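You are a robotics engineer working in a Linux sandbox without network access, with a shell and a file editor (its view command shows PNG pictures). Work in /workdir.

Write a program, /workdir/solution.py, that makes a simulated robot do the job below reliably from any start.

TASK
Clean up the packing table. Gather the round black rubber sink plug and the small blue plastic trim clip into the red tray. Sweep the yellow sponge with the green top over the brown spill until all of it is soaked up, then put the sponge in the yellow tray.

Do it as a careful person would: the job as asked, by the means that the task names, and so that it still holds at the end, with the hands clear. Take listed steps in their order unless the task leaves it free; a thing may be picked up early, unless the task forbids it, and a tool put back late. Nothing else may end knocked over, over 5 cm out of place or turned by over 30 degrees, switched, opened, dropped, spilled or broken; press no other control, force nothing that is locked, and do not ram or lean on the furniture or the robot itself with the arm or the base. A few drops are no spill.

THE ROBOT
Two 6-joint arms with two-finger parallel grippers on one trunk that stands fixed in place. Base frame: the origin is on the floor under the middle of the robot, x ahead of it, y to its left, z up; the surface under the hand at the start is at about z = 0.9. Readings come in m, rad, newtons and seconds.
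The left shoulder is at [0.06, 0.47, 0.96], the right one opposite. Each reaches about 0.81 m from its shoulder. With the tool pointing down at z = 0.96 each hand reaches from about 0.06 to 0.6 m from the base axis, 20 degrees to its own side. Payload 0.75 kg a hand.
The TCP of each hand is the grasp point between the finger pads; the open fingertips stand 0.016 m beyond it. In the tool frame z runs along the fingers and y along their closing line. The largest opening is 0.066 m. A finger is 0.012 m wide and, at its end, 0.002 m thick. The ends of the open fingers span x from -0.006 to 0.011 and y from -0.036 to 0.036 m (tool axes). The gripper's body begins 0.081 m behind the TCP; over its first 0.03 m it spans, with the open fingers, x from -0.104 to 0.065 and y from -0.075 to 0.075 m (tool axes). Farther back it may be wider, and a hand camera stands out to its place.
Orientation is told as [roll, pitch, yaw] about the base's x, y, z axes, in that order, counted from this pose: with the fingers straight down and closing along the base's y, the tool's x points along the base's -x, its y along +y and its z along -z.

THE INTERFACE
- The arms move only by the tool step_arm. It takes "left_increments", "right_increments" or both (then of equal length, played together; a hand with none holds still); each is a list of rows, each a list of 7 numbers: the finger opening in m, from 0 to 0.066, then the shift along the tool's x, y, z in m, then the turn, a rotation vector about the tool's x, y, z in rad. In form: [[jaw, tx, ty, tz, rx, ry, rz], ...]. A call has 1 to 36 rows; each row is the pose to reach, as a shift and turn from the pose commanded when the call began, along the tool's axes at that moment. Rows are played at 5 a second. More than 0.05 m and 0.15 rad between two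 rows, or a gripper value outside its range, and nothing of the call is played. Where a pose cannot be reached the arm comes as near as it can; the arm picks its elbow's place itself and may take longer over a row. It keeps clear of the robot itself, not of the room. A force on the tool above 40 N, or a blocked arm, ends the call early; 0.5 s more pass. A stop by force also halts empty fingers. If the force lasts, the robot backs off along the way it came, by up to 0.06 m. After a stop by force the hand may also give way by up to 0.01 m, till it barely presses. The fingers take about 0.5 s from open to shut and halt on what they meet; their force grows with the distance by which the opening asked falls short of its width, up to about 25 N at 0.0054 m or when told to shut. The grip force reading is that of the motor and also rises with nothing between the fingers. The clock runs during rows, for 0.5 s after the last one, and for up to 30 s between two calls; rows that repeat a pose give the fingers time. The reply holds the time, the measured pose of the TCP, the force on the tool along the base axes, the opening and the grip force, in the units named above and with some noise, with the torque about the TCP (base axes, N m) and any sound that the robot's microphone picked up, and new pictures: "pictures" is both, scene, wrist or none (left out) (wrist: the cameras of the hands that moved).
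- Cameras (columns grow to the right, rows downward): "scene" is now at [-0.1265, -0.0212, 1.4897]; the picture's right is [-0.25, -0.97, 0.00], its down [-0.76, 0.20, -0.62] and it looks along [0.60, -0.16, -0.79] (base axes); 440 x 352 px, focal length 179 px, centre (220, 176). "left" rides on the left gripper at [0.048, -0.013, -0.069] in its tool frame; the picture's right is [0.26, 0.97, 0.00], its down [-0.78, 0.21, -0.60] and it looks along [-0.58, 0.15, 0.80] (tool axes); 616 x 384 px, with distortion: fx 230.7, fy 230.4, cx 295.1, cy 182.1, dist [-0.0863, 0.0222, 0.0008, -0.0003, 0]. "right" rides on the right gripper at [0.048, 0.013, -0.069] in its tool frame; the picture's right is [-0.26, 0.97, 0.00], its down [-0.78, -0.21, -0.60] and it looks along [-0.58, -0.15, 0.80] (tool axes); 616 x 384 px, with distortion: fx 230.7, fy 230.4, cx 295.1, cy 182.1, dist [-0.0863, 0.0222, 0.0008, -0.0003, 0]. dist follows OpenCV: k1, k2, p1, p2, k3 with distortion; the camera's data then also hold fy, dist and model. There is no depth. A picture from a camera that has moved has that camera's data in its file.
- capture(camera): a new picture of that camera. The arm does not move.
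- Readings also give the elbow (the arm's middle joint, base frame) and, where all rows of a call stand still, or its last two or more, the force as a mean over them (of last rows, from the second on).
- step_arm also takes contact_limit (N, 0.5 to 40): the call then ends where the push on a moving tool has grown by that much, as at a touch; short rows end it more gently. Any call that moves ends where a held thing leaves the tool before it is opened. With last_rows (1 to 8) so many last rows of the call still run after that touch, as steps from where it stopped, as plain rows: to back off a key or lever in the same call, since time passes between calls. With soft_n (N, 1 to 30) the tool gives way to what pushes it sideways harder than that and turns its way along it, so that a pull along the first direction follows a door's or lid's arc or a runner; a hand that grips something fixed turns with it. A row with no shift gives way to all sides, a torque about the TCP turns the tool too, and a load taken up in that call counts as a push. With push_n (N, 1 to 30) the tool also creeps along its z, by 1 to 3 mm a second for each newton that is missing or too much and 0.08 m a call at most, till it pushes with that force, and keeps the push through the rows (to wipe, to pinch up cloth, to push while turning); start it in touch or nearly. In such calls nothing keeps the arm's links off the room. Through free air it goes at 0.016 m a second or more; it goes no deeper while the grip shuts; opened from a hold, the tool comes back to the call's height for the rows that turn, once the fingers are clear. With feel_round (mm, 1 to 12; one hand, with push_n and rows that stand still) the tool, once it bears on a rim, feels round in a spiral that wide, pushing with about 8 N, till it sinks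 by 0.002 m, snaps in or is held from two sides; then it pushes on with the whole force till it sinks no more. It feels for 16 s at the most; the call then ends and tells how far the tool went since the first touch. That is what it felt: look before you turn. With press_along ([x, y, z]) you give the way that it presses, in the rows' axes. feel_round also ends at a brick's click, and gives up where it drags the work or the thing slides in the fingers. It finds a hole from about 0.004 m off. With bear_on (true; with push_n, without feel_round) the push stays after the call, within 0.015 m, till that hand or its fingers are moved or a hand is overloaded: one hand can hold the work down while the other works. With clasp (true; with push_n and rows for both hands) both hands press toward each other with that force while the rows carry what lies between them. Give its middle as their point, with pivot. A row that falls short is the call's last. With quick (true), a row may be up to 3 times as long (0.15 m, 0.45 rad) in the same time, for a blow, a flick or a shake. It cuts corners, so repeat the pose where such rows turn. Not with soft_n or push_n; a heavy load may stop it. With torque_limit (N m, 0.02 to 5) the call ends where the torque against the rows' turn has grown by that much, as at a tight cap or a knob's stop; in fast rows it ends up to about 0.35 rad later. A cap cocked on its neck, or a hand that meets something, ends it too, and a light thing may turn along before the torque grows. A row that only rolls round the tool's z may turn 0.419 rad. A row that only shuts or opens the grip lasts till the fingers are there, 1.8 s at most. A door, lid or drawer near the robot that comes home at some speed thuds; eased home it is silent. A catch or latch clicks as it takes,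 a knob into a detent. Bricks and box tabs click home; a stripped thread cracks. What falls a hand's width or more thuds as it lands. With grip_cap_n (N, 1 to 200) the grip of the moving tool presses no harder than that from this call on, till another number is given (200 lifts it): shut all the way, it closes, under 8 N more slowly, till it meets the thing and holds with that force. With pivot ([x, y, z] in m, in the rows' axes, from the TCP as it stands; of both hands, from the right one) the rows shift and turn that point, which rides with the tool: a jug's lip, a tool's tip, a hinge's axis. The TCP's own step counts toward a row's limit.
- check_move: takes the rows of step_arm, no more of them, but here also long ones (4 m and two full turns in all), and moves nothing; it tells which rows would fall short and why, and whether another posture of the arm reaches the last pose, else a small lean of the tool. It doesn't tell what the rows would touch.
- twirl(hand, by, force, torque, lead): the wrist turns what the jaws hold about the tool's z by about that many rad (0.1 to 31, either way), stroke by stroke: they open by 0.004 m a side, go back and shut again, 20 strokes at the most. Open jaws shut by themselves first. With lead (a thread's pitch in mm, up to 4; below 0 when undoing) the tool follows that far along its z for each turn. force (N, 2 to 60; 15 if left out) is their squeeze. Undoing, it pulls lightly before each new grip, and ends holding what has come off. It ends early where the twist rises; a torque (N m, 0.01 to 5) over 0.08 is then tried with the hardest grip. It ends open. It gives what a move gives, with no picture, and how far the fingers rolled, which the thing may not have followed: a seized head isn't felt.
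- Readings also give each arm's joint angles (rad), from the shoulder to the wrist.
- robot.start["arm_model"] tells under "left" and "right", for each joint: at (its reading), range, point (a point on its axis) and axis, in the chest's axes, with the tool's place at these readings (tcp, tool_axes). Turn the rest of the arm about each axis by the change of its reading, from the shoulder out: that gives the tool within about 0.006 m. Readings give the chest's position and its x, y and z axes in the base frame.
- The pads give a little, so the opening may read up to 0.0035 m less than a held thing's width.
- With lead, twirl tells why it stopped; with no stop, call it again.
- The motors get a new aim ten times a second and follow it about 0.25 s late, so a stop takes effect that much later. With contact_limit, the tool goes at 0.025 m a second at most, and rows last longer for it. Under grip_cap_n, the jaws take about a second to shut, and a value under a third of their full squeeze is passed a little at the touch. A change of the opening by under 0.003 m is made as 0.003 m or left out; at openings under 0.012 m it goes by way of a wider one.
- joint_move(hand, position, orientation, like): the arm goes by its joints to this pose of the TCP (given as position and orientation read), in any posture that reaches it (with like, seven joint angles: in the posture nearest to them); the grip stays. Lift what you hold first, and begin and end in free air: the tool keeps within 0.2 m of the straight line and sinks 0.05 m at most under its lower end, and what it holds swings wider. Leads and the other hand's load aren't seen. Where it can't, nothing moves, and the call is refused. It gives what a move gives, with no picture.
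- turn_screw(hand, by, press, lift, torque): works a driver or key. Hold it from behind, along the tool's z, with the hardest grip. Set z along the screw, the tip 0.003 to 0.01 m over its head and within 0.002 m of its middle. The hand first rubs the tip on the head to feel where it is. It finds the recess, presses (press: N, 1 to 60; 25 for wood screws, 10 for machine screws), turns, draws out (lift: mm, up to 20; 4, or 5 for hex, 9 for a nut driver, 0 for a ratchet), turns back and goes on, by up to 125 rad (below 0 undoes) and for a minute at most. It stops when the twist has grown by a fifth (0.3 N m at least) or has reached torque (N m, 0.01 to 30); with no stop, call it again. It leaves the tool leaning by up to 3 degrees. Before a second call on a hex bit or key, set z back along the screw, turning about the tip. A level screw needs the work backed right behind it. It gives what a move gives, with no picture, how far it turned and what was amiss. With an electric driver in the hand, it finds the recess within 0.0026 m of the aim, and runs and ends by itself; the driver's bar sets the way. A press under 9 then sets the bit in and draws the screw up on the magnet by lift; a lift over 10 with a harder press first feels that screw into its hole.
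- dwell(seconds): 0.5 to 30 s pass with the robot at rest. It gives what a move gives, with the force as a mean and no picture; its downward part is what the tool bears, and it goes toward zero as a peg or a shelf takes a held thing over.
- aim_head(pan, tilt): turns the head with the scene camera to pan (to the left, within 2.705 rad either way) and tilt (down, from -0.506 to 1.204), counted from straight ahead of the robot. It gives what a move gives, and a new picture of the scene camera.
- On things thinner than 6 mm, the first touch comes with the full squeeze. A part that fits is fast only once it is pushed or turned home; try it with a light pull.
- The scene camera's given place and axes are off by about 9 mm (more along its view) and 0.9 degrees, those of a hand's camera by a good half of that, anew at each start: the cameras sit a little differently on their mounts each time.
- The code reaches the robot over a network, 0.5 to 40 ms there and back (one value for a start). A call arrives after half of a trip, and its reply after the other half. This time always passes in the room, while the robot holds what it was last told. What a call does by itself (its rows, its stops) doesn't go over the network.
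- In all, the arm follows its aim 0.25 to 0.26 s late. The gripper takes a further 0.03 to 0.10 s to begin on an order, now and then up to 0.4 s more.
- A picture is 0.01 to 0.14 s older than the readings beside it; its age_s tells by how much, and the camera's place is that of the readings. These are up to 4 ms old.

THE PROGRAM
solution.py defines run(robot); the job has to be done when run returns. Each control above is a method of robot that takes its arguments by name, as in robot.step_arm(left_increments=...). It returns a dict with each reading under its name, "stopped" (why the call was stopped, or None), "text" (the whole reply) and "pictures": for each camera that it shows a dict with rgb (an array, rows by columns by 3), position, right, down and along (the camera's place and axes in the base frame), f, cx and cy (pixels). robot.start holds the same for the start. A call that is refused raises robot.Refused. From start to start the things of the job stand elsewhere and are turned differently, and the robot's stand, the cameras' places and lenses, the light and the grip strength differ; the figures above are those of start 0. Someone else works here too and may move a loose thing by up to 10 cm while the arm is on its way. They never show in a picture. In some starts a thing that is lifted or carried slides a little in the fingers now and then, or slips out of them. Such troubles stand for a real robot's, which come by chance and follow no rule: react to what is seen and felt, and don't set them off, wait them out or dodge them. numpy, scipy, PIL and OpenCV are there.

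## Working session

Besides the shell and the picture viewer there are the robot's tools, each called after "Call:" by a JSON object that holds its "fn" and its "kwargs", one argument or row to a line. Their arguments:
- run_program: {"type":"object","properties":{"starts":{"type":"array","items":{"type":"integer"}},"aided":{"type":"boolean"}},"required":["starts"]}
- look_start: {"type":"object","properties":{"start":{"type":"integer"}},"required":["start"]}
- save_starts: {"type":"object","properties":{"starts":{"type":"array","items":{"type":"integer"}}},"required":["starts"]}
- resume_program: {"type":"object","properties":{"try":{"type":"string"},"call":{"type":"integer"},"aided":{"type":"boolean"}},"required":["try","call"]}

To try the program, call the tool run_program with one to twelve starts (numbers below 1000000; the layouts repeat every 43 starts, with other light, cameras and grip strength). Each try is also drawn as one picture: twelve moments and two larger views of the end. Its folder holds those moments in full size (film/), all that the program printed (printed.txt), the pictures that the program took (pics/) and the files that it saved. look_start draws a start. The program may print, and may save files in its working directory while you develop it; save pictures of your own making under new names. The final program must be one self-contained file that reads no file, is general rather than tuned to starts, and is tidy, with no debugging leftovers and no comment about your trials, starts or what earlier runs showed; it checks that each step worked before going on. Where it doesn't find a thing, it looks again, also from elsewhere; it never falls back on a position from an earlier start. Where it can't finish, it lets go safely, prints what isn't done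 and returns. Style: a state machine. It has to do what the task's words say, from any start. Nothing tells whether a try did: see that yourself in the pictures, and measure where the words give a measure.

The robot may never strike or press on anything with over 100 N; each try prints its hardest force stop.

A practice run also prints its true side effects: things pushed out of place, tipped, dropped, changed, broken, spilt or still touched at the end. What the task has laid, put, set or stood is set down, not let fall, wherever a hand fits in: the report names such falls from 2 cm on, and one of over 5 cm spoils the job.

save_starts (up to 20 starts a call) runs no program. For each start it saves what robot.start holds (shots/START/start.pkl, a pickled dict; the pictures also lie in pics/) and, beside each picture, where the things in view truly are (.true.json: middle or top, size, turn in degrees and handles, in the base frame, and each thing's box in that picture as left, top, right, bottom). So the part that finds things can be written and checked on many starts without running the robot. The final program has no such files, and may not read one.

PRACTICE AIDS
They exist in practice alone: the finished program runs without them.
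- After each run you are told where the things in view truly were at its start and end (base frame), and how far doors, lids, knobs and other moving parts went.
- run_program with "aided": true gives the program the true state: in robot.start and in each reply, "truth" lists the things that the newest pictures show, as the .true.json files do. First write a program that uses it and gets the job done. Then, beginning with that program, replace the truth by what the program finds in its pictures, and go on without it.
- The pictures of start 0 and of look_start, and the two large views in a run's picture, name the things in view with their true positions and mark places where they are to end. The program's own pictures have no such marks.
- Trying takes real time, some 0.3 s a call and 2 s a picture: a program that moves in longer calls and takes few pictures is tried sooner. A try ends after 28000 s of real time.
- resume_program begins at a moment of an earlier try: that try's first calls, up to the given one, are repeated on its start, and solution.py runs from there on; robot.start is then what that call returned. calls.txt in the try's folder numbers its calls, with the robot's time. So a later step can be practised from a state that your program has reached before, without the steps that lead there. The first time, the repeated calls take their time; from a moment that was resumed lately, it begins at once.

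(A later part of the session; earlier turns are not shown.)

Call:
{"fn": "run_program", "kwargs": {
  "starts": [1,5,6,7,8,9],
  "aided": true
}}

```text
start 1: the program ran to its end; ended at 252 s after 147 calls; force stops 0; side effects: none; picture: runs/015_start1/film.png
truly, at the start (base frame, m): trim clip middle [0.464, 0.32, 0.909], turned -179.0 degrees; parts tray middle [0.539, 0.078, 0.92], turned 39.0 degrees; sink plug middle [0.496, 0.253, 0.91], turned -90.0 degrees; sponge middle [0.421, -0.244, 0.916]; parts tray middle [0.622, -0.154, 0.915], turned -99.0 degrees; brake pad box middle [0.43, -0.4, 0.937], turned -86.0 degrees
truly, at the end (base frame, m): trim clip middle [0.536, 0.08, 0.913], turned 115.0 degrees; parts tray middle [0.537, 0.074, 0.92], turned 39.0 degrees; sink plug middle [0.577, 0.071, 0.914], turned -65.0 degrees; sponge middle [0.617, -0.151, 0.92]; parts tray middle [0.615, -0.154, 0.915], turned -100.0 degrees; fuel filter box middle [0.43, -0.58, 0.97], turned -98.0 degrees; brake pad box middle [0.43, -0.4, 0.937], turned -86.0 degrees; parts tray middle [0.42, -0.8, 0.93], turned -90.0 degrees
truly, parts that move: top packing table drawer slides from 0 (shut) to 336 (open) mm: 0 at the start, 0 to 0 on the way, 0 at the end; scanner clear key slides from 0 (shut) to 4 (open) mm: -0 at the start, -0 to -0 on the way, -0 at the end; second packing table drawer slides from 0 (shut) to 336 (open) mm: 0 at the start, 0 to 0 on the way, 0 at the end
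PICK_SPONGE: the fingers pushed the sponge away
The job is done.

start 5: the program ran to its end; ended at 207 s after 116 calls; force stops 0; side effects: none; picture: runs/015_start5/film.png
truly, at the start (base frame, m): trim clip middle [0.381, 0.169, 0.909], turned -91.0 degrees; parts tray middle [0.427, 0.074, 0.92], turned -103.0 degrees; sink plug middle [0.463, 0.301, 0.91], turned -143.0 degrees; sponge middle [0.302, -0.181, 0.916]; parts tray middle [0.505, -0.204, 0.915], turned -43.0 degrees; brake pad box middle [0.38, -0.4, 0.937], turned -86.0 degrees
truly, at the end (base frame, m): trim clip middle [0.448, 0.073, 0.913], turned -38.0 degrees; parts tray middle [0.43, 0.078, 0.92], turned -104.0 degrees; sink plug middle [0.405, 0.082, 0.914], turned -135.0 degrees; sponge middle [0.508, -0.203, 0.92]; parts tray middle [0.504, -0.205, 0.915], turned -44.0 degrees; fuel filter box middle [0.38, -0.58, 0.97], turned -98.0 degrees; brake pad box middle [0.38, -0.4, 0.937], turned -86.0 degrees; parts tray middle [0.37, -0.8, 0.93], turned -90.0 degrees
truly, parts that move: top packing table drawer slides from 0 (shut) to 336 (open) mm: 0 at the start, 0 to 0 on the way, 0 at the end; scanner clear key slides from 0 (shut) to 4 (open) mm: -0 at the start, -0 to -0 on the way, -0 at the end; second packing table drawer slides from 0 (shut) to 336 (open) mm: 0 at the start, 0 to 0 on the way, 0 at the end
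The job is done.

start 6: the program ran to its end; ended at 622 s after 225 calls; force stops 0; side effects: none; picture: runs/015_start6/film.png
truly, at the start (base frame, m): trim clip middle [0.384, 0.262, 0.909], turned 12.0 degrees; parts tray middle [0.349, 0.16, 0.92], turned 175.0 degrees; sink plug middle [0.578, 0.256, 0.91], turned -68.0 degrees; sponge middle [0.388, -0.161, 0.916]; parts tray middle [0.596, -0.08, 0.915], turned -93.0 degrees; brake pad box middle [0.38, -0.35, 0.937], turned -86.0 degrees
truly, at the end (base frame, m): parts tray middle [0.349, 0.157, 0.92], turned 175.0 degrees; sink plug middle [0.326, 0.159, 0.914], turned -52.0 degrees; sponge middle [0.573, -0.069, 0.92]; parts tray middle [0.578, -0.077, 0.915], turned -90.0 degrees; fuel filter box middle [0.38, -0.53, 0.97], turned -98.0 degrees; brake pad box middle [0.38, -0.35, 0.937], turned -86.0 degrees; parts tray middle [0.37, -0.75, 0.93], turned -90.0 degrees
truly, parts that move: top packing table drawer slides from 0 (shut) to 336 (open) mm: 0 at the start, 0 to 0 on the way, 0 at the end; scanner clear key slides from 0 (shut) to 4 (open) mm: -0 at the start, -0 to -0 on the way, -0 at the end; second packing table drawer slides from 0 (shut) to 336 (open) mm: 0 at the start, 0 to 0 on the way, 0 at the end
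MAP_SPILL: the yellow tray is nowhere to be seen
MAP_SPILL: the yellow tray is nowhere to be seen
MAP_SPILL: the yellow tray is nowhere to be seen
MAP_SPILL: the yellow tray is nowhere to be seen
MAP_SPILL: the yellow tray is nowhere to be seen
MAP_SPILL: the yellow tray is nowhere to be seen
MAP_SPILL: the yellow tray is nowhere to be seen
MAP_SPILL: the yellow tray is nowhere to be seen
Not done: wiping up the spill

start 7: the program ran to its end; ended at 422 s after 226 calls; force stops 0; side effects: none; picture: runs/015_start7/film.png
truly, at the start (base frame, m): trim clip middle [0.378, 0.203, 0.909], turned 28.0 degrees; parts tray middle [0.472, 0.055, 0.92], turned 0.0 degrees; sink plug middle [0.526, 0.167, 0.91], turned -20.0 degrees; sponge middle [0.349, -0.264, 0.916]; parts tray middle [0.597, -0.155, 0.915], turned 10.0 degrees; brake pad box middle [0.38, -0.45, 0.937], turned -86.0 degrees
truly, at the end (base frame, m): parts tray middle [0.48, 0.052, 0.92], turned -1.0 degrees; sink plug middle [0.507, 0.026, 0.914], turned 1.0 degrees; sponge middle [0.593, -0.16, 0.92]; parts tray middle [0.59, -0.157, 0.915], turned 10.0 degrees; brake pad box middle [0.38, -0.45, 0.937], turned -86.0 degrees; fuel filter box middle [0.38, -0.63, 0.97], turned -98.0 degrees
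truly, parts that move: top packing table drawer slides from 0 (shut) to 336 (open) mm: 0 at the start, 0 to 0 on the way, 0 at the end; second packing table drawer slides from 0 (shut) to 336 (open) mm: 0 at the start, 0 to 0 on the way, 0 at the end
SET_DOWN_PART: the trim clip slipped out of the fingers
FIND_PART: the trim clip is nowhere to be seen
FIND_PART: the trim clip is nowhere to be seen
FIND_PART: the trim clip is nowhere to be seen
FIND_PART: the trim clip is nowhere to be seen
FIND_PART: the trim clip is nowhere to be seen
FIND_PART: the trim clip is nowhere to be seen
FIND_PART: the trim clip is nowhere to be seen
PICK_SPONGE: the fingers have no good hold of the sponge
PICK_SPONGE: the fingers pushed the sponge away
PICK_SPONGE: the fingers pushed the sponge away
PICK_SPONGE: the fingers have no good hold of the sponge
Not done: putting away the trim clip

start 8: the program ran to its end; ended at 332 s after 110 calls; force stops 0; side effects: none; picture: runs/015_start8/film.png
truly, at the start (base frame, m): trim clip middle [0.497, 0.209, 0.909], turned 7.0 degrees; parts tray middle [0.476, 0.081, 0.92], turned -38.0 degrees; sink plug middle [0.665, 0.185, 0.91], turned 162.0 degrees; sponge middle [0.413, -0.248, 0.916]; parts tray middle [0.596, -0.099, 0.915], turned -81.0 degrees; brake pad box middle [0.43, -0.4, 0.937], turned -86.0 degrees
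truly, at the end (base frame, m): trim clip middle [0.458, 0.084, 0.913], turned -24.0 degrees; parts tray middle [0.48, 0.078, 0.92], turned -38.0 degrees; sink plug middle [0.495, 0.062, 0.914], turned 146.0 degrees; sponge middle [0.413, -0.248, 0.916]; parts tray middle [0.596, -0.099, 0.915], turned -81.0 degrees; fuel filter box middle [0.43, -0.58, 0.97], turned -98.0 degrees; brake pad box middle [0.43, -0.4, 0.937], turned -86.0 degrees; parts tray middle [0.42, -0.8, 0.93], turned -90.0 degrees
truly, parts that move: top packing table drawer slides from 0 (shut) to 336 (open) mm: 0 at the start, 0 to 0 on the way, 0 at the end
PICK_PART: the trim clip is not where it was
FREE_SPONGE: the sponge is not where it was
FREE_SPONGE: the sponge is not where it was
FREE_SPONGE: the sponge is not where it was
FREE_SPONGE: the sponge is not where it was
FREE_SPONGE: the sponge is not where it was
FREE_SPONGE: the sponge is not where it was
FREE_SPONGE: the sponge is not where it was
FREE_SPONGE: the sponge is not where it was
FREE_SPONGE: the sponge is not where it was
FREE_SPONGE: the sponge is not where it was
FREE_SPONGE: the sponge is not where it was
FREE_SPONGE: the sponge is not where it was
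FREE_SPONGE: the sponge is not where it was
FREE_SPONGE: the sponge is not where it was
FREE_SPONGE: the sponge is not where it was
FREE_SPONGE: the sponge is not where it was
Not done: wiping up the spill, putting away the sponge

start 9: the program ran to its end; ended at 201 s after 107 calls; force stops 0; side effects: none; picture: runs/015_start9/film.png
truly, at the start (base frame, m): trim clip middle [0.403, 0.127, 0.909], turned -127.0 degrees; parts tray middle [0.508, 0.049, 0.92], turned -53.0 degrees; sink plug middle [0.615, 0.261, 0.91], turned -48.0 degrees; sponge middle [0.496, -0.244, 0.916]; parts tray middle [0.637, -0.189, 0.915], turned 48.0 degrees; brake pad box middle [0.48, -0.45, 0.937], turned -86.0 degrees
truly, at the end (base frame, m): trim clip middle [0.539, 0.033, 0.913], turned -34.0 degrees; parts tray middle [0.507, 0.048, 0.92], turned -53.0 degrees; sink plug middle [0.486, 0.072, 0.927], turned -64.0 degrees; sponge middle [0.618, -0.196, 0.92]; parts tray middle [0.629, -0.198, 0.915], turned 45.0 degrees; brake pad box middle [0.48, -0.45, 0.937], turned -86.0 degrees; fuel filter box middle [0.48, -0.63, 0.97], turned -98.0 degrees
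truly, parts that move: top packing table drawer slides from 0 (shut) to 336 (open) mm: 0 at the start, 0 to 0 on the way, 0 at the end; scanner clear key slides from 0 (shut) to 4 (open) mm: -0 at the start, -0 to -0 on the way, -0 at the end; second packing table drawer slides from 0 (shut) to 336 (open) mm: 0 at the start, 0 to 0 on the way, 0 at the end
SET_DOWN_PART: the sink plug slipped out of the fingers
The job is done.
```

```bash
cd /workdir && ls && wc -l src/*.py && cat src/a_geometry.py src/b_seeing.py
```

```text
build.py
dev
geo.py
mont.py
pics
runs
shots
solution.py
src
start0
tmp
tr.sh
  153 src/a_geometry.py
  242 src/b_seeing.py
  227 src/c_arm.py
  174 src/d_planning.py
  387 src/e_job.py
 1183 total
"""Clean up the packing table.

A state machine gathers the sink plug and the trim clip into the red tray, wipes up the spill with the sponge
and lays the sponge in the yellow tray. Things are found by fitting their outlines to the pictures.

A pose is [x, y, z, yaw, lean, roll] of the TCP; a place is [x, y, yaw] of a thing on the table.
"""
import itertools
import math
import re
from collections import Counter
from dataclasses import dataclass
from enum import Enum, auto

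import cv2
import numpy as np
from scipy.ndimage import map_coordinates
from scipy.optimize import least_squares
from scipy.spatial.transform import Rotation

TABLE = 0.9
OPEN = 0.066
PUSHING = 0.035
TIP = 0.016
WALL = 0.003
STAIN_GRID = 0.002
GRIP_HEIGHT = 0.013
GREEN_FROM = 0.026
SPONGE_SQUEEZE = 0.046
LEAST_SLACK, AMPLE_SLACK = 0.008, 0.03
COARSE = (0.04, 0.04, 0.005)
FINE = (0.015, 0.015, 0.003)
UP = np.array([0.0, 0.0, 1.0])
DOWN = np.diag([-1.0, 1.0, -1.0])
X, Y, Z, YAW, LEAN, ROLL = range(6)


# ---------------------------------------------------------------- geometry

def rot(vector):
    return cv2.Rodrigues(np.asarray(vector, float))[0]


def wrap(angle, period=2 * math.pi):
    return (angle + period / 2) % period - period / 2


def heading(angle):
    return np.array([math.cos(angle), math.sin(angle)])


def distance(a, b):
    return math.hypot(a[X] - b[X], a[Y] - b[Y])


def in_frame(points, place):
    """The points' x and y along and across a place."""
    return (np.asarray(points)[..., :2] - place[:2]) @ rot(UP * place[2])[:2, :2]


def tool_axes(pose):
    angles = np.asarray(pose)[..., [ROLL, LEAN, YAW]] * [1, -1, 1]
    return Rotation.from_euler("xyz", angles).as_matrix() @ DOWN


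def pointing(xy, height, yaw, lean=0.0, back=0.0):
    """The pose that puts the fingertips so high over xy, drawn back along the fingers by `back`."""
    tips = np.array([xy[X], xy[Y], TABLE + height])
    return np.r_[tips - (TIP + back) * np.r_[heading(yaw) * math.sin(lean), -math.cos(lean)], yaw, lean, 0.0]


def shifted(pose, up=0.0, ahead=0.0, left=0.0):
    step = ahead * heading(pose[YAW]) + left * heading(pose[YAW] + math.pi / 2)
    return pose + [*step, up, 0, 0, 0]


def drawn_back(pose, back):
    return pose - np.r_[back * tool_axes(pose)[:, Z], 0, 0, 0]


def hull(points):
    return points[cv2.convexHull(points.astype(np.float32), returnPoints=False)[:, 0]]


def outside(points, polygon):
    """How far each point lies outside a convex polygon; negative inside."""
    edge = np.roll(polygon, -1, 0) - polygon
    normal = np.c_[edge[:, 1], -edge[:, 0]] / (np.linalg.norm(edge, axis=1)[:, None] + 1e-12)
    return (points @ normal.T - (polygon * normal).sum(1)).max(1)


def overlap(a, b):
    a, b = (1000 * a).astype(np.float32), (1000 * b).astype(np.float32)
    common = cv2.intersectConvexConvex(a, b)[0]
    return common / max(cv2.contourArea(a) + cv2.contourArea(b) - common, 1e-6)


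def centroid(polygon):
    m = cv2.moments((1000 * polygon).astype(np.float32))
    return np.array([m["m10"], m["m01"]]) / (1000 * m["m00"]) if m["m00"] else polygon.mean(0)


# ---------------------------------------------------------------- the things

def slab(length, width, radius, heights):
    arc = np.linspace(0, math.pi / 2, 5)
    corner = np.c_[length / 2 - radius * (1 - np.cos(arc)), width / 2 - radius * (1 - np.sin(arc))]
    ring = np.vstack([corner * signs for signs in ((1, 1), (-1, 1), (-1, -1), (1, -1))])
    return np.vstack([np.c_[ring, np.full(len(ring), z)] for z in heights])


def rings(*sections):
    arc = np.linspace(0, 2 * math.pi, 24, endpoint=False)
    return np.vstack([np.c_[r * np.cos(arc), r * np.sin(arc), np.full(24, z)] for r, z in sections])


def on_its_side(points):
    return points @ rot([0, math.pi / 2 + 0.34, 0]).T + [-0.0085, 0, 0.0098]


@dataclass(frozen=True, eq=False)
class Thing:
    """The convex parts of a thing that show its colour, and the turn after which it looks the same."""
    name: str
    colour: str
    parts: tuple
    period: float

    @property
    def size(self):
        """Half the length, half the width and the height."""
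        return np.abs(np.vstack(self.parts)).max(0)

    def placed(self, place):
        return [part @ rot(UP * place[2]).T + [place[X], place[Y], TABLE] for part in self.parts]

    def gap(self, points, place, hollow=False):
        """How far points are from the thing, or from its walls where they are to go inside it."""
        aside = (np.abs(in_frame(points, place)) - self.size[:2]).max(-1)
        return np.maximum(-aside - WALL if hollow else aside, points[..., Z] - TABLE - self.size[Z])

    def holds(self, place, other):
        return bool((np.abs(in_frame(other, place)) < self.size[:2] - WALL).all())


PLUG = Thing("sink plug", "dark", (rings((0.021, 0.0), (0.0235, 0.009), (0.0235, 0.011)),), 0.0)
CLIP = Thing("trim clip", "blue", (on_its_side(rings((0.0097, 0.0), (0.0097, 0.002))),
                                   on_its_side(rings((0.004, 0.002), (0.0043, 0.0175), (0.001, 0.021)))), 2 * math.pi)
SPONGE = Thing("sponge", "green", (slab(0.095, 0.065, 0.008, (GREEN_FROM, 0.032)),), math.pi)
RED_TRAY = Thing("red tray", "red", (slab(0.11, 0.11, 0.004, (0.0, 0.04)),), math.pi / 2)
YELLOW_TRAY = Thing("yellow tray", "yellow", (slab(0.12, 0.12, 0.004, (0.0, 0.03)),), math.pi / 2)
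CARTON = Thing("brake pad box", "red", (slab(0.16, 0.09, 0.001, (0.0, 0.075)),), math.pi)
CARTON_END = Thing("end of the brake pad box", "red", (slab(0.002, 0.09, 0.0005, (0.0, 0.075)),), math.pi)


# ---------------------------------------------------------------- seeing

class View:
    """One picture, scaled so that the table is white, with its camera."""

    def __init__(self, picture):
        self.position = np.array(picture["position"], float)
        self.pivot = self.position
        self.axes = np.column_stack([picture["right"], picture["down"], picture["along"]])
        self.f = picture["f"]
        self.lens = np.array([[self.f, 0, picture["cx"]], [0, picture.get("fy", self.f), picture["cy"]], [0, 0, 1]])
        self.dist = np.array(picture.get("dist", np.zeros(5)), float)
        rgb = np.asarray(picture["rgb"], np.float32)
        sample = rgb[::4, ::4].reshape(-1, 3)
        pale = sample[sample.min(1) >= 0.65 * sample.max(1)]
        white = np.median(pale[pale.max(1) >= np.percentile(pale.max(1), 70)], 0)
        self.image = cv2.GaussianBlur(rgb, (0, 0), 0.6) / np.maximum(white, 1)
        self.fingers = np.zeros(rgb.shape[:2], bool)

    def mask(self, colour):
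        r, g, b = cv2.split(self.image)
        high = self.image.max(2)
        if colour == "red":
            found = (r - np.maximum(g, b) > 0.25 * r) & (r > 0.2) & (g - b < 0.3 * (r - b))
            found = cv2.morphologyEx(found.astype(np.uint8), cv2.MORPH_OPEN, np.ones((3, 3))) > 0
        elif colour == "green":
            found = (g - np.maximum(r, b) > 0.02 + 0.05 * g) & (g > 0.12)
        elif colour == "yellow":
            found = (np.minimum(r, g) - b > 0.3 * high) & (high > 0.35) & (g > 0.7 * r) & (g < 1.15 * r)
        elif colour == "blue":
            found = (b - r > 0.07 + 0.1 * b) & (b > 1.08 * g)
        else:
            found = (high < 0.55) & (high - self.image.min(2) < 0.13)
        return found & ~self.fingers

    def flat(self, pixels):
        """Pixels as points on the ideal picture plane at distance 1."""
        pixels = np.asarray(pixels, float).reshape(-1, 1, 2)
        return cv2.undistortPointsIter(pixels, self.lens, self.dist, None, None, (3, 20, 1e-7))[:, 0]

    def rays(self, pixels):
        flat = self.flat(pixels)
        return np.c_[flat, np.ones(len(flat))] @ self.axes.T

    def on_table(self, pixels, height=0.0):
        rays = self.rays(pixels)
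        reach = (TABLE + height - self.position[Z]) / np.minimum(rays[:, Z], -1e-3)
        return self.position[:2] + rays[:, :2] * reach[:, None]

    def project(self, points, error=(0.0, 0.0, 0.0)):
        """Points on the ideal picture plane, given the camera's error: tilt about x, tilt about y, height."""
        tilt = rot([error[X], error[Y], 0])
        position = self.pivot + tilt @ (self.position - self.pivot) + UP * error[Z]
        seen = (points - position) @ (tilt @ self.axes)
        return seen[:, :2] / np.maximum(seen[:, 2:], 1e-3)

    def silhouette(self, points, error=(0.0, 0.0, 0.0)):
        return hull(self.project(points, error))

    def sample(self, layer, flat, missing=0.0):
        """What a layer of the picture holds at points of the ideal picture plane."""
        rays = np.c_[np.clip(flat, -3, 3), np.ones(len(flat))]
        pixels = cv2.projectPoints(rays, np.zeros(3), np.zeros(3), self.lens, self.dist)[0][:, 0]
        return map_coordinates(layer.astype(np.float32), pixels.T[::-1], order=1, cval=missing)

    def blobs(self, colour):
        contours, links = cv2.findContours(self.mask(colour).astype(np.uint8), cv2.RETR_CCOMP, cv2.CHAIN_APPROX_NONE)
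        return [c[:, 0] for k, c in enumerate(contours) if links[0, k, 3] < 0 and len(c) >= 4]

    def edge(self, contour, convex):
        """A blob's outline to a fraction of a pixel, without the stretches where something hides it."""
        tangent = (np.roll(contour, -2, 0) - np.roll(contour, 2, 0)).astype(float)
        normal = np.c_[-tangent[:, 1], tangent[:, 0]] / (np.linalg.norm(tangent, axis=1)[:, None] + 1e-9)
        across = contour[:, None] + np.linspace(-3, 4, 15)[None, :, None] * normal[:, None]
        where = [across[..., 1], across[..., 0]]
        colour = np.stack([map_coordinates(c, where, order=1, mode="nearest") for c in cv2.split(self.image)], -1)
        inner, outer = colour[:, :2].mean(1), colour[:, -2:].mean(1)
        step = inner - outer
        share = np.einsum("ijk,ik->ij", colour - outer[:, None], step) / ((step ** 2).sum(1)[:, None] + 1e-9)
        points = contour + normal * (np.clip(share, 0, 1).sum(1) * 0.5 - 3.25)[:, None]
        good = (outer.max(1) > 0.4) & (np.abs(step).max(1) > 0.15)
        good &= map_coordinates(self.fingers.astype(float), where, order=0, cval=1.0).max(1) == 0
        if convex:
            border = cv2.convexHull(contour)
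            good &= np.array([cv2.pointPolygonTest(border, (float(u), float(v)), True) < 2 for u, v in contour])
        return points[good]


@dataclass
class Blob:
    place: np.ndarray
    match: float
    contour: np.ndarray


@dataclass
class Fit:
    place: np.ndarray
    error: np.ndarray
    misfit: float


def in_work_area(xy):
    return 0.15 < xy[X] < 0.80 and abs(xy[Y]) < 0.6


def candidates(view, thing):
    """The blobs of the thing's colour, best first by how well they match its outline at their distance."""
    middle = np.vstack(thing.parts)[:, Z].mean()
    found = []
    for contour in view.blobs(thing.colour):
        border = hull((contour[:, None] + [[-0.5, 0], [0.5, 0], [0, -0.5], [0, 0.5]]).reshape(-1, 2))
        xy = view.on_table(centroid(border), middle)[0]
        shape = view.flat(border)
        extent = np.ptp(shape, axis=0).max() / np.ptp(view.project(np.vstack(thing.placed([*xy, 0]))), axis=0).max()
        if not (in_work_area(xy) and 0.25 < extent < 3):
            continue
        filled = (cv2.contourArea(contour) + len(contour) / 2) / cv2.contourArea(border.astype(np.float32))
        best = Blob(np.r_[xy, 0], 0.0, contour)
        for yaw in np.arange(0, max(thing.period, 0.1), math.pi / 18):
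            model = view.silhouette(np.vstack(thing.placed([*xy, yaw])))
            match = min(1.0, filled / 0.7) * overlap(shape, model + centroid(shape) - centroid(model))
            if match > best.match:
                best = Blob(np.r_[xy, yaw], match, contour)
        found.append(best)
    return sorted(found, key=lambda blob: -blob.match)


def fit_outline(view, thing, points, start, doubt):
    """Fits the thing's place, and the camera's error within its doubt, to points of an outline."""
    def misfit(x):
        return view.f * np.min([outside(points, view.silhouette(part, x[3:])) for part in thing.placed(x)], 0)

    def cost(x):
        off = misfit(x)
        robust = np.sign(off) * np.sqrt(2 * np.log1p(off ** 2 / 2))
        return np.r_[robust * math.sqrt(min(1.0, 30 / len(points))) / 0.6, x[3:] / doubt, x[2] - start[2]]

    scale = [0.002, 0.002, 0.05, 0.01, 0.01, 0.002]
    x = least_squares(cost, np.r_[start, 0, 0, 0], x_scale=scale, max_nfev=40).x
    return Fit(x[:3], x[3:], float(np.percentile(np.abs(misfit(x)), 65)))


def inner_points(view, thing, place, error=(0.0, 0.0, 0.0)):
    shapes = [view.silhouette(part, error) for part in thing.placed(place)]
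    low, high = np.vstack(shapes).min(0), np.vstack(shapes).max(0)
    grid = low + (high - low) * np.mgrid[0:1:30j, 0:1:30j].reshape(2, -1).T
    return grid[np.min([outside(grid, shape) for shape in shapes], 0) <= 0]


def support(view, thing, fit):
    """The shares of a fitted thing's silhouette that show its colour, and that show something else."""
    points = inner_points(view, thing, fit.place, fit.error)
    if len(points) == 0:
        return 0.0, 1.0
    coloured = view.mask(thing.colour)
    other = ~coloured & ~view.fingers & (view.image.max(2) > 0.4)
    return view.sample(coloured, points).mean(), view.sample(other, points).mean()


def measure(view, thing, doubt, near=None, within=0.16):
    """The best fit of the thing in a picture, or None where nothing there bears it out."""
    blobs = [b for b in candidates(view, thing) if b.match > 0.12 and (near is None or distance(b.place, near) < within)]
    for blob in blobs[:3]:
        points = view.edge(blob.contour, len(thing.parts) == 1)
        if len(points) < 12:
            continue
        turns = np.arange(0, max(thing.period, 0.1), min(thing.period, math.pi) / 3 or 1.0)
        starts = [blob.place + [0, 0, turn] for turn in turns] + ([] if near is None else [np.array(near)])
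        fit = min((fit_outline(view, thing, view.flat(points), start, doubt) for start in starts), key=lambda f: f.misfit)
        shown, belied = support(view, thing, fit)
        dbg('    fit', thing.name, fit.place, 'err', np.degrees(fit.error[:2]).round(1), round(fit.error[2], 4), 'match %.2f misfit %.2f shown %.2f belied %.2f' % (blob.match, fit.misfit, shown, belied))
        allowed = 0.7 + 0.0005 * view.f / np.linalg.norm(view.position - [*fit.place[:2], TABLE])
        if fit.misfit < allowed and shown > 0.35 and belied < 0.4 and (np.abs(fit.error) < 4 * np.array(doubt) + 0.01).all():
            return fit
    return None


def refine_carton(view, place):
    """The carton's place by its red end and bands, where the picture shows enough of them."""
    points = inner_points(view, CARTON, place)
    for contour in sorted(view.blobs("red"), key=len, reverse=True)[:3]:
        edge = view.edge(contour, convex=True)
        if len(edge) > 100 and (outside(points, hull(view.flat(contour))) < 0).mean() > 0.1:
            fit = fit_outline(view, CARTON, view.flat(edge), place, (0.003, 0.003, 0.001))
            dbg('    carton', place, fit.place, round(fit.misfit, 2))
            if fit.misfit < 1.0 and distance(fit.place, place) < 0.05:
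                return fit.place
    return place


def stains(view, centre, radius, level):
    """The patches of table round a centre that are browner than the rest, as table points, the widest first."""
    steps = np.arange(-radius, radius, STAIN_GRID)
    grid = np.stack(np.meshgrid(steps, steps, indexing="ij"), -1).reshape(-1, 2) + centre[:2]
    flat = view.project(np.c_[grid, np.full(len(grid), TABLE)])
    r, g, b = cv2.split(view.image)
    strong = (view.image.min(2) < 0.45 * view.image.max(2)) | (view.image.max(2) < 0.55) | view.mask("red")
    hidden = cv2.dilate(strong.astype(np.uint8), np.ones((5, 5)))
    bare = view.sample(hidden, flat, missing=1.0) < 0.5
    if not bare.any():
        return []
    brown = view.sample((r - b) / np.maximum(r, 0.1), flat)
    found = bare & (brown > np.median(brown[bare]) + level) & (view.sample(g - b - 0.3 * (r - b), flat) > 0)
    found = found.reshape(len(steps), -1).astype(np.uint8)
    count, labels = cv2.connectedComponents(found)
    width = cv2.distanceTransform(np.pad(found, 1), cv2.DIST_L2, 3)[1:-1, 1:-1]
    patches = sorted(range(1, count), key=lambda k: -width[labels == k].max())
    return [grid[labels.ravel() == k] for k in patches if (labels == k).sum() >= 4]


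def find_spill(view, centre, radius):
    """The spill as table points, or None."""
    for patch in stains(view, centre, radius, 0.1)[:3]:
        if len(patch) * STAIN_GRID ** 2 > 0.0005 and np.ptp(patch, axis=0).max() < 0.16:
            return patch
    return None


def bare_share(view, thing, place):
    """The share of a thing's silhouette at a place that looks like bare table."""
    pale = (view.image.min(2) > 0.75 * view.image.max(2)) & (view.image.max(2) > 0.6)
    return view.sample(pale, inner_points(view, thing, place)).mean()


def remains_of(view, spill):
    """What is still brown where the spill was, as table points."""
    border = hull(spill)
    patches = [p for p in stains(view, spill.mean(0), 0.09, 0.08) if outside(p, border).min() < 0.008]
    return np.vstack([np.empty((0, 2)), *patches])


def sponge_lie(view, near):
    """The middle of the sponge's top and the top's normal, however it leans, or None."""
    view.pivot = np.r_[near[:2], TABLE + SPONGE.size[Z]]
    fit = measure(view, SPONGE, (0.2, 0.2, 0.015), near, within=0.1)
    if fit is None:
        return None
    tilt = rot([fit.error[X], fit.error[Y], 0])
    return view.pivot + tilt.T @ [*(fit.place[:2] - near[:2]), -fit.error[Z]], tilt.T @ UP
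```

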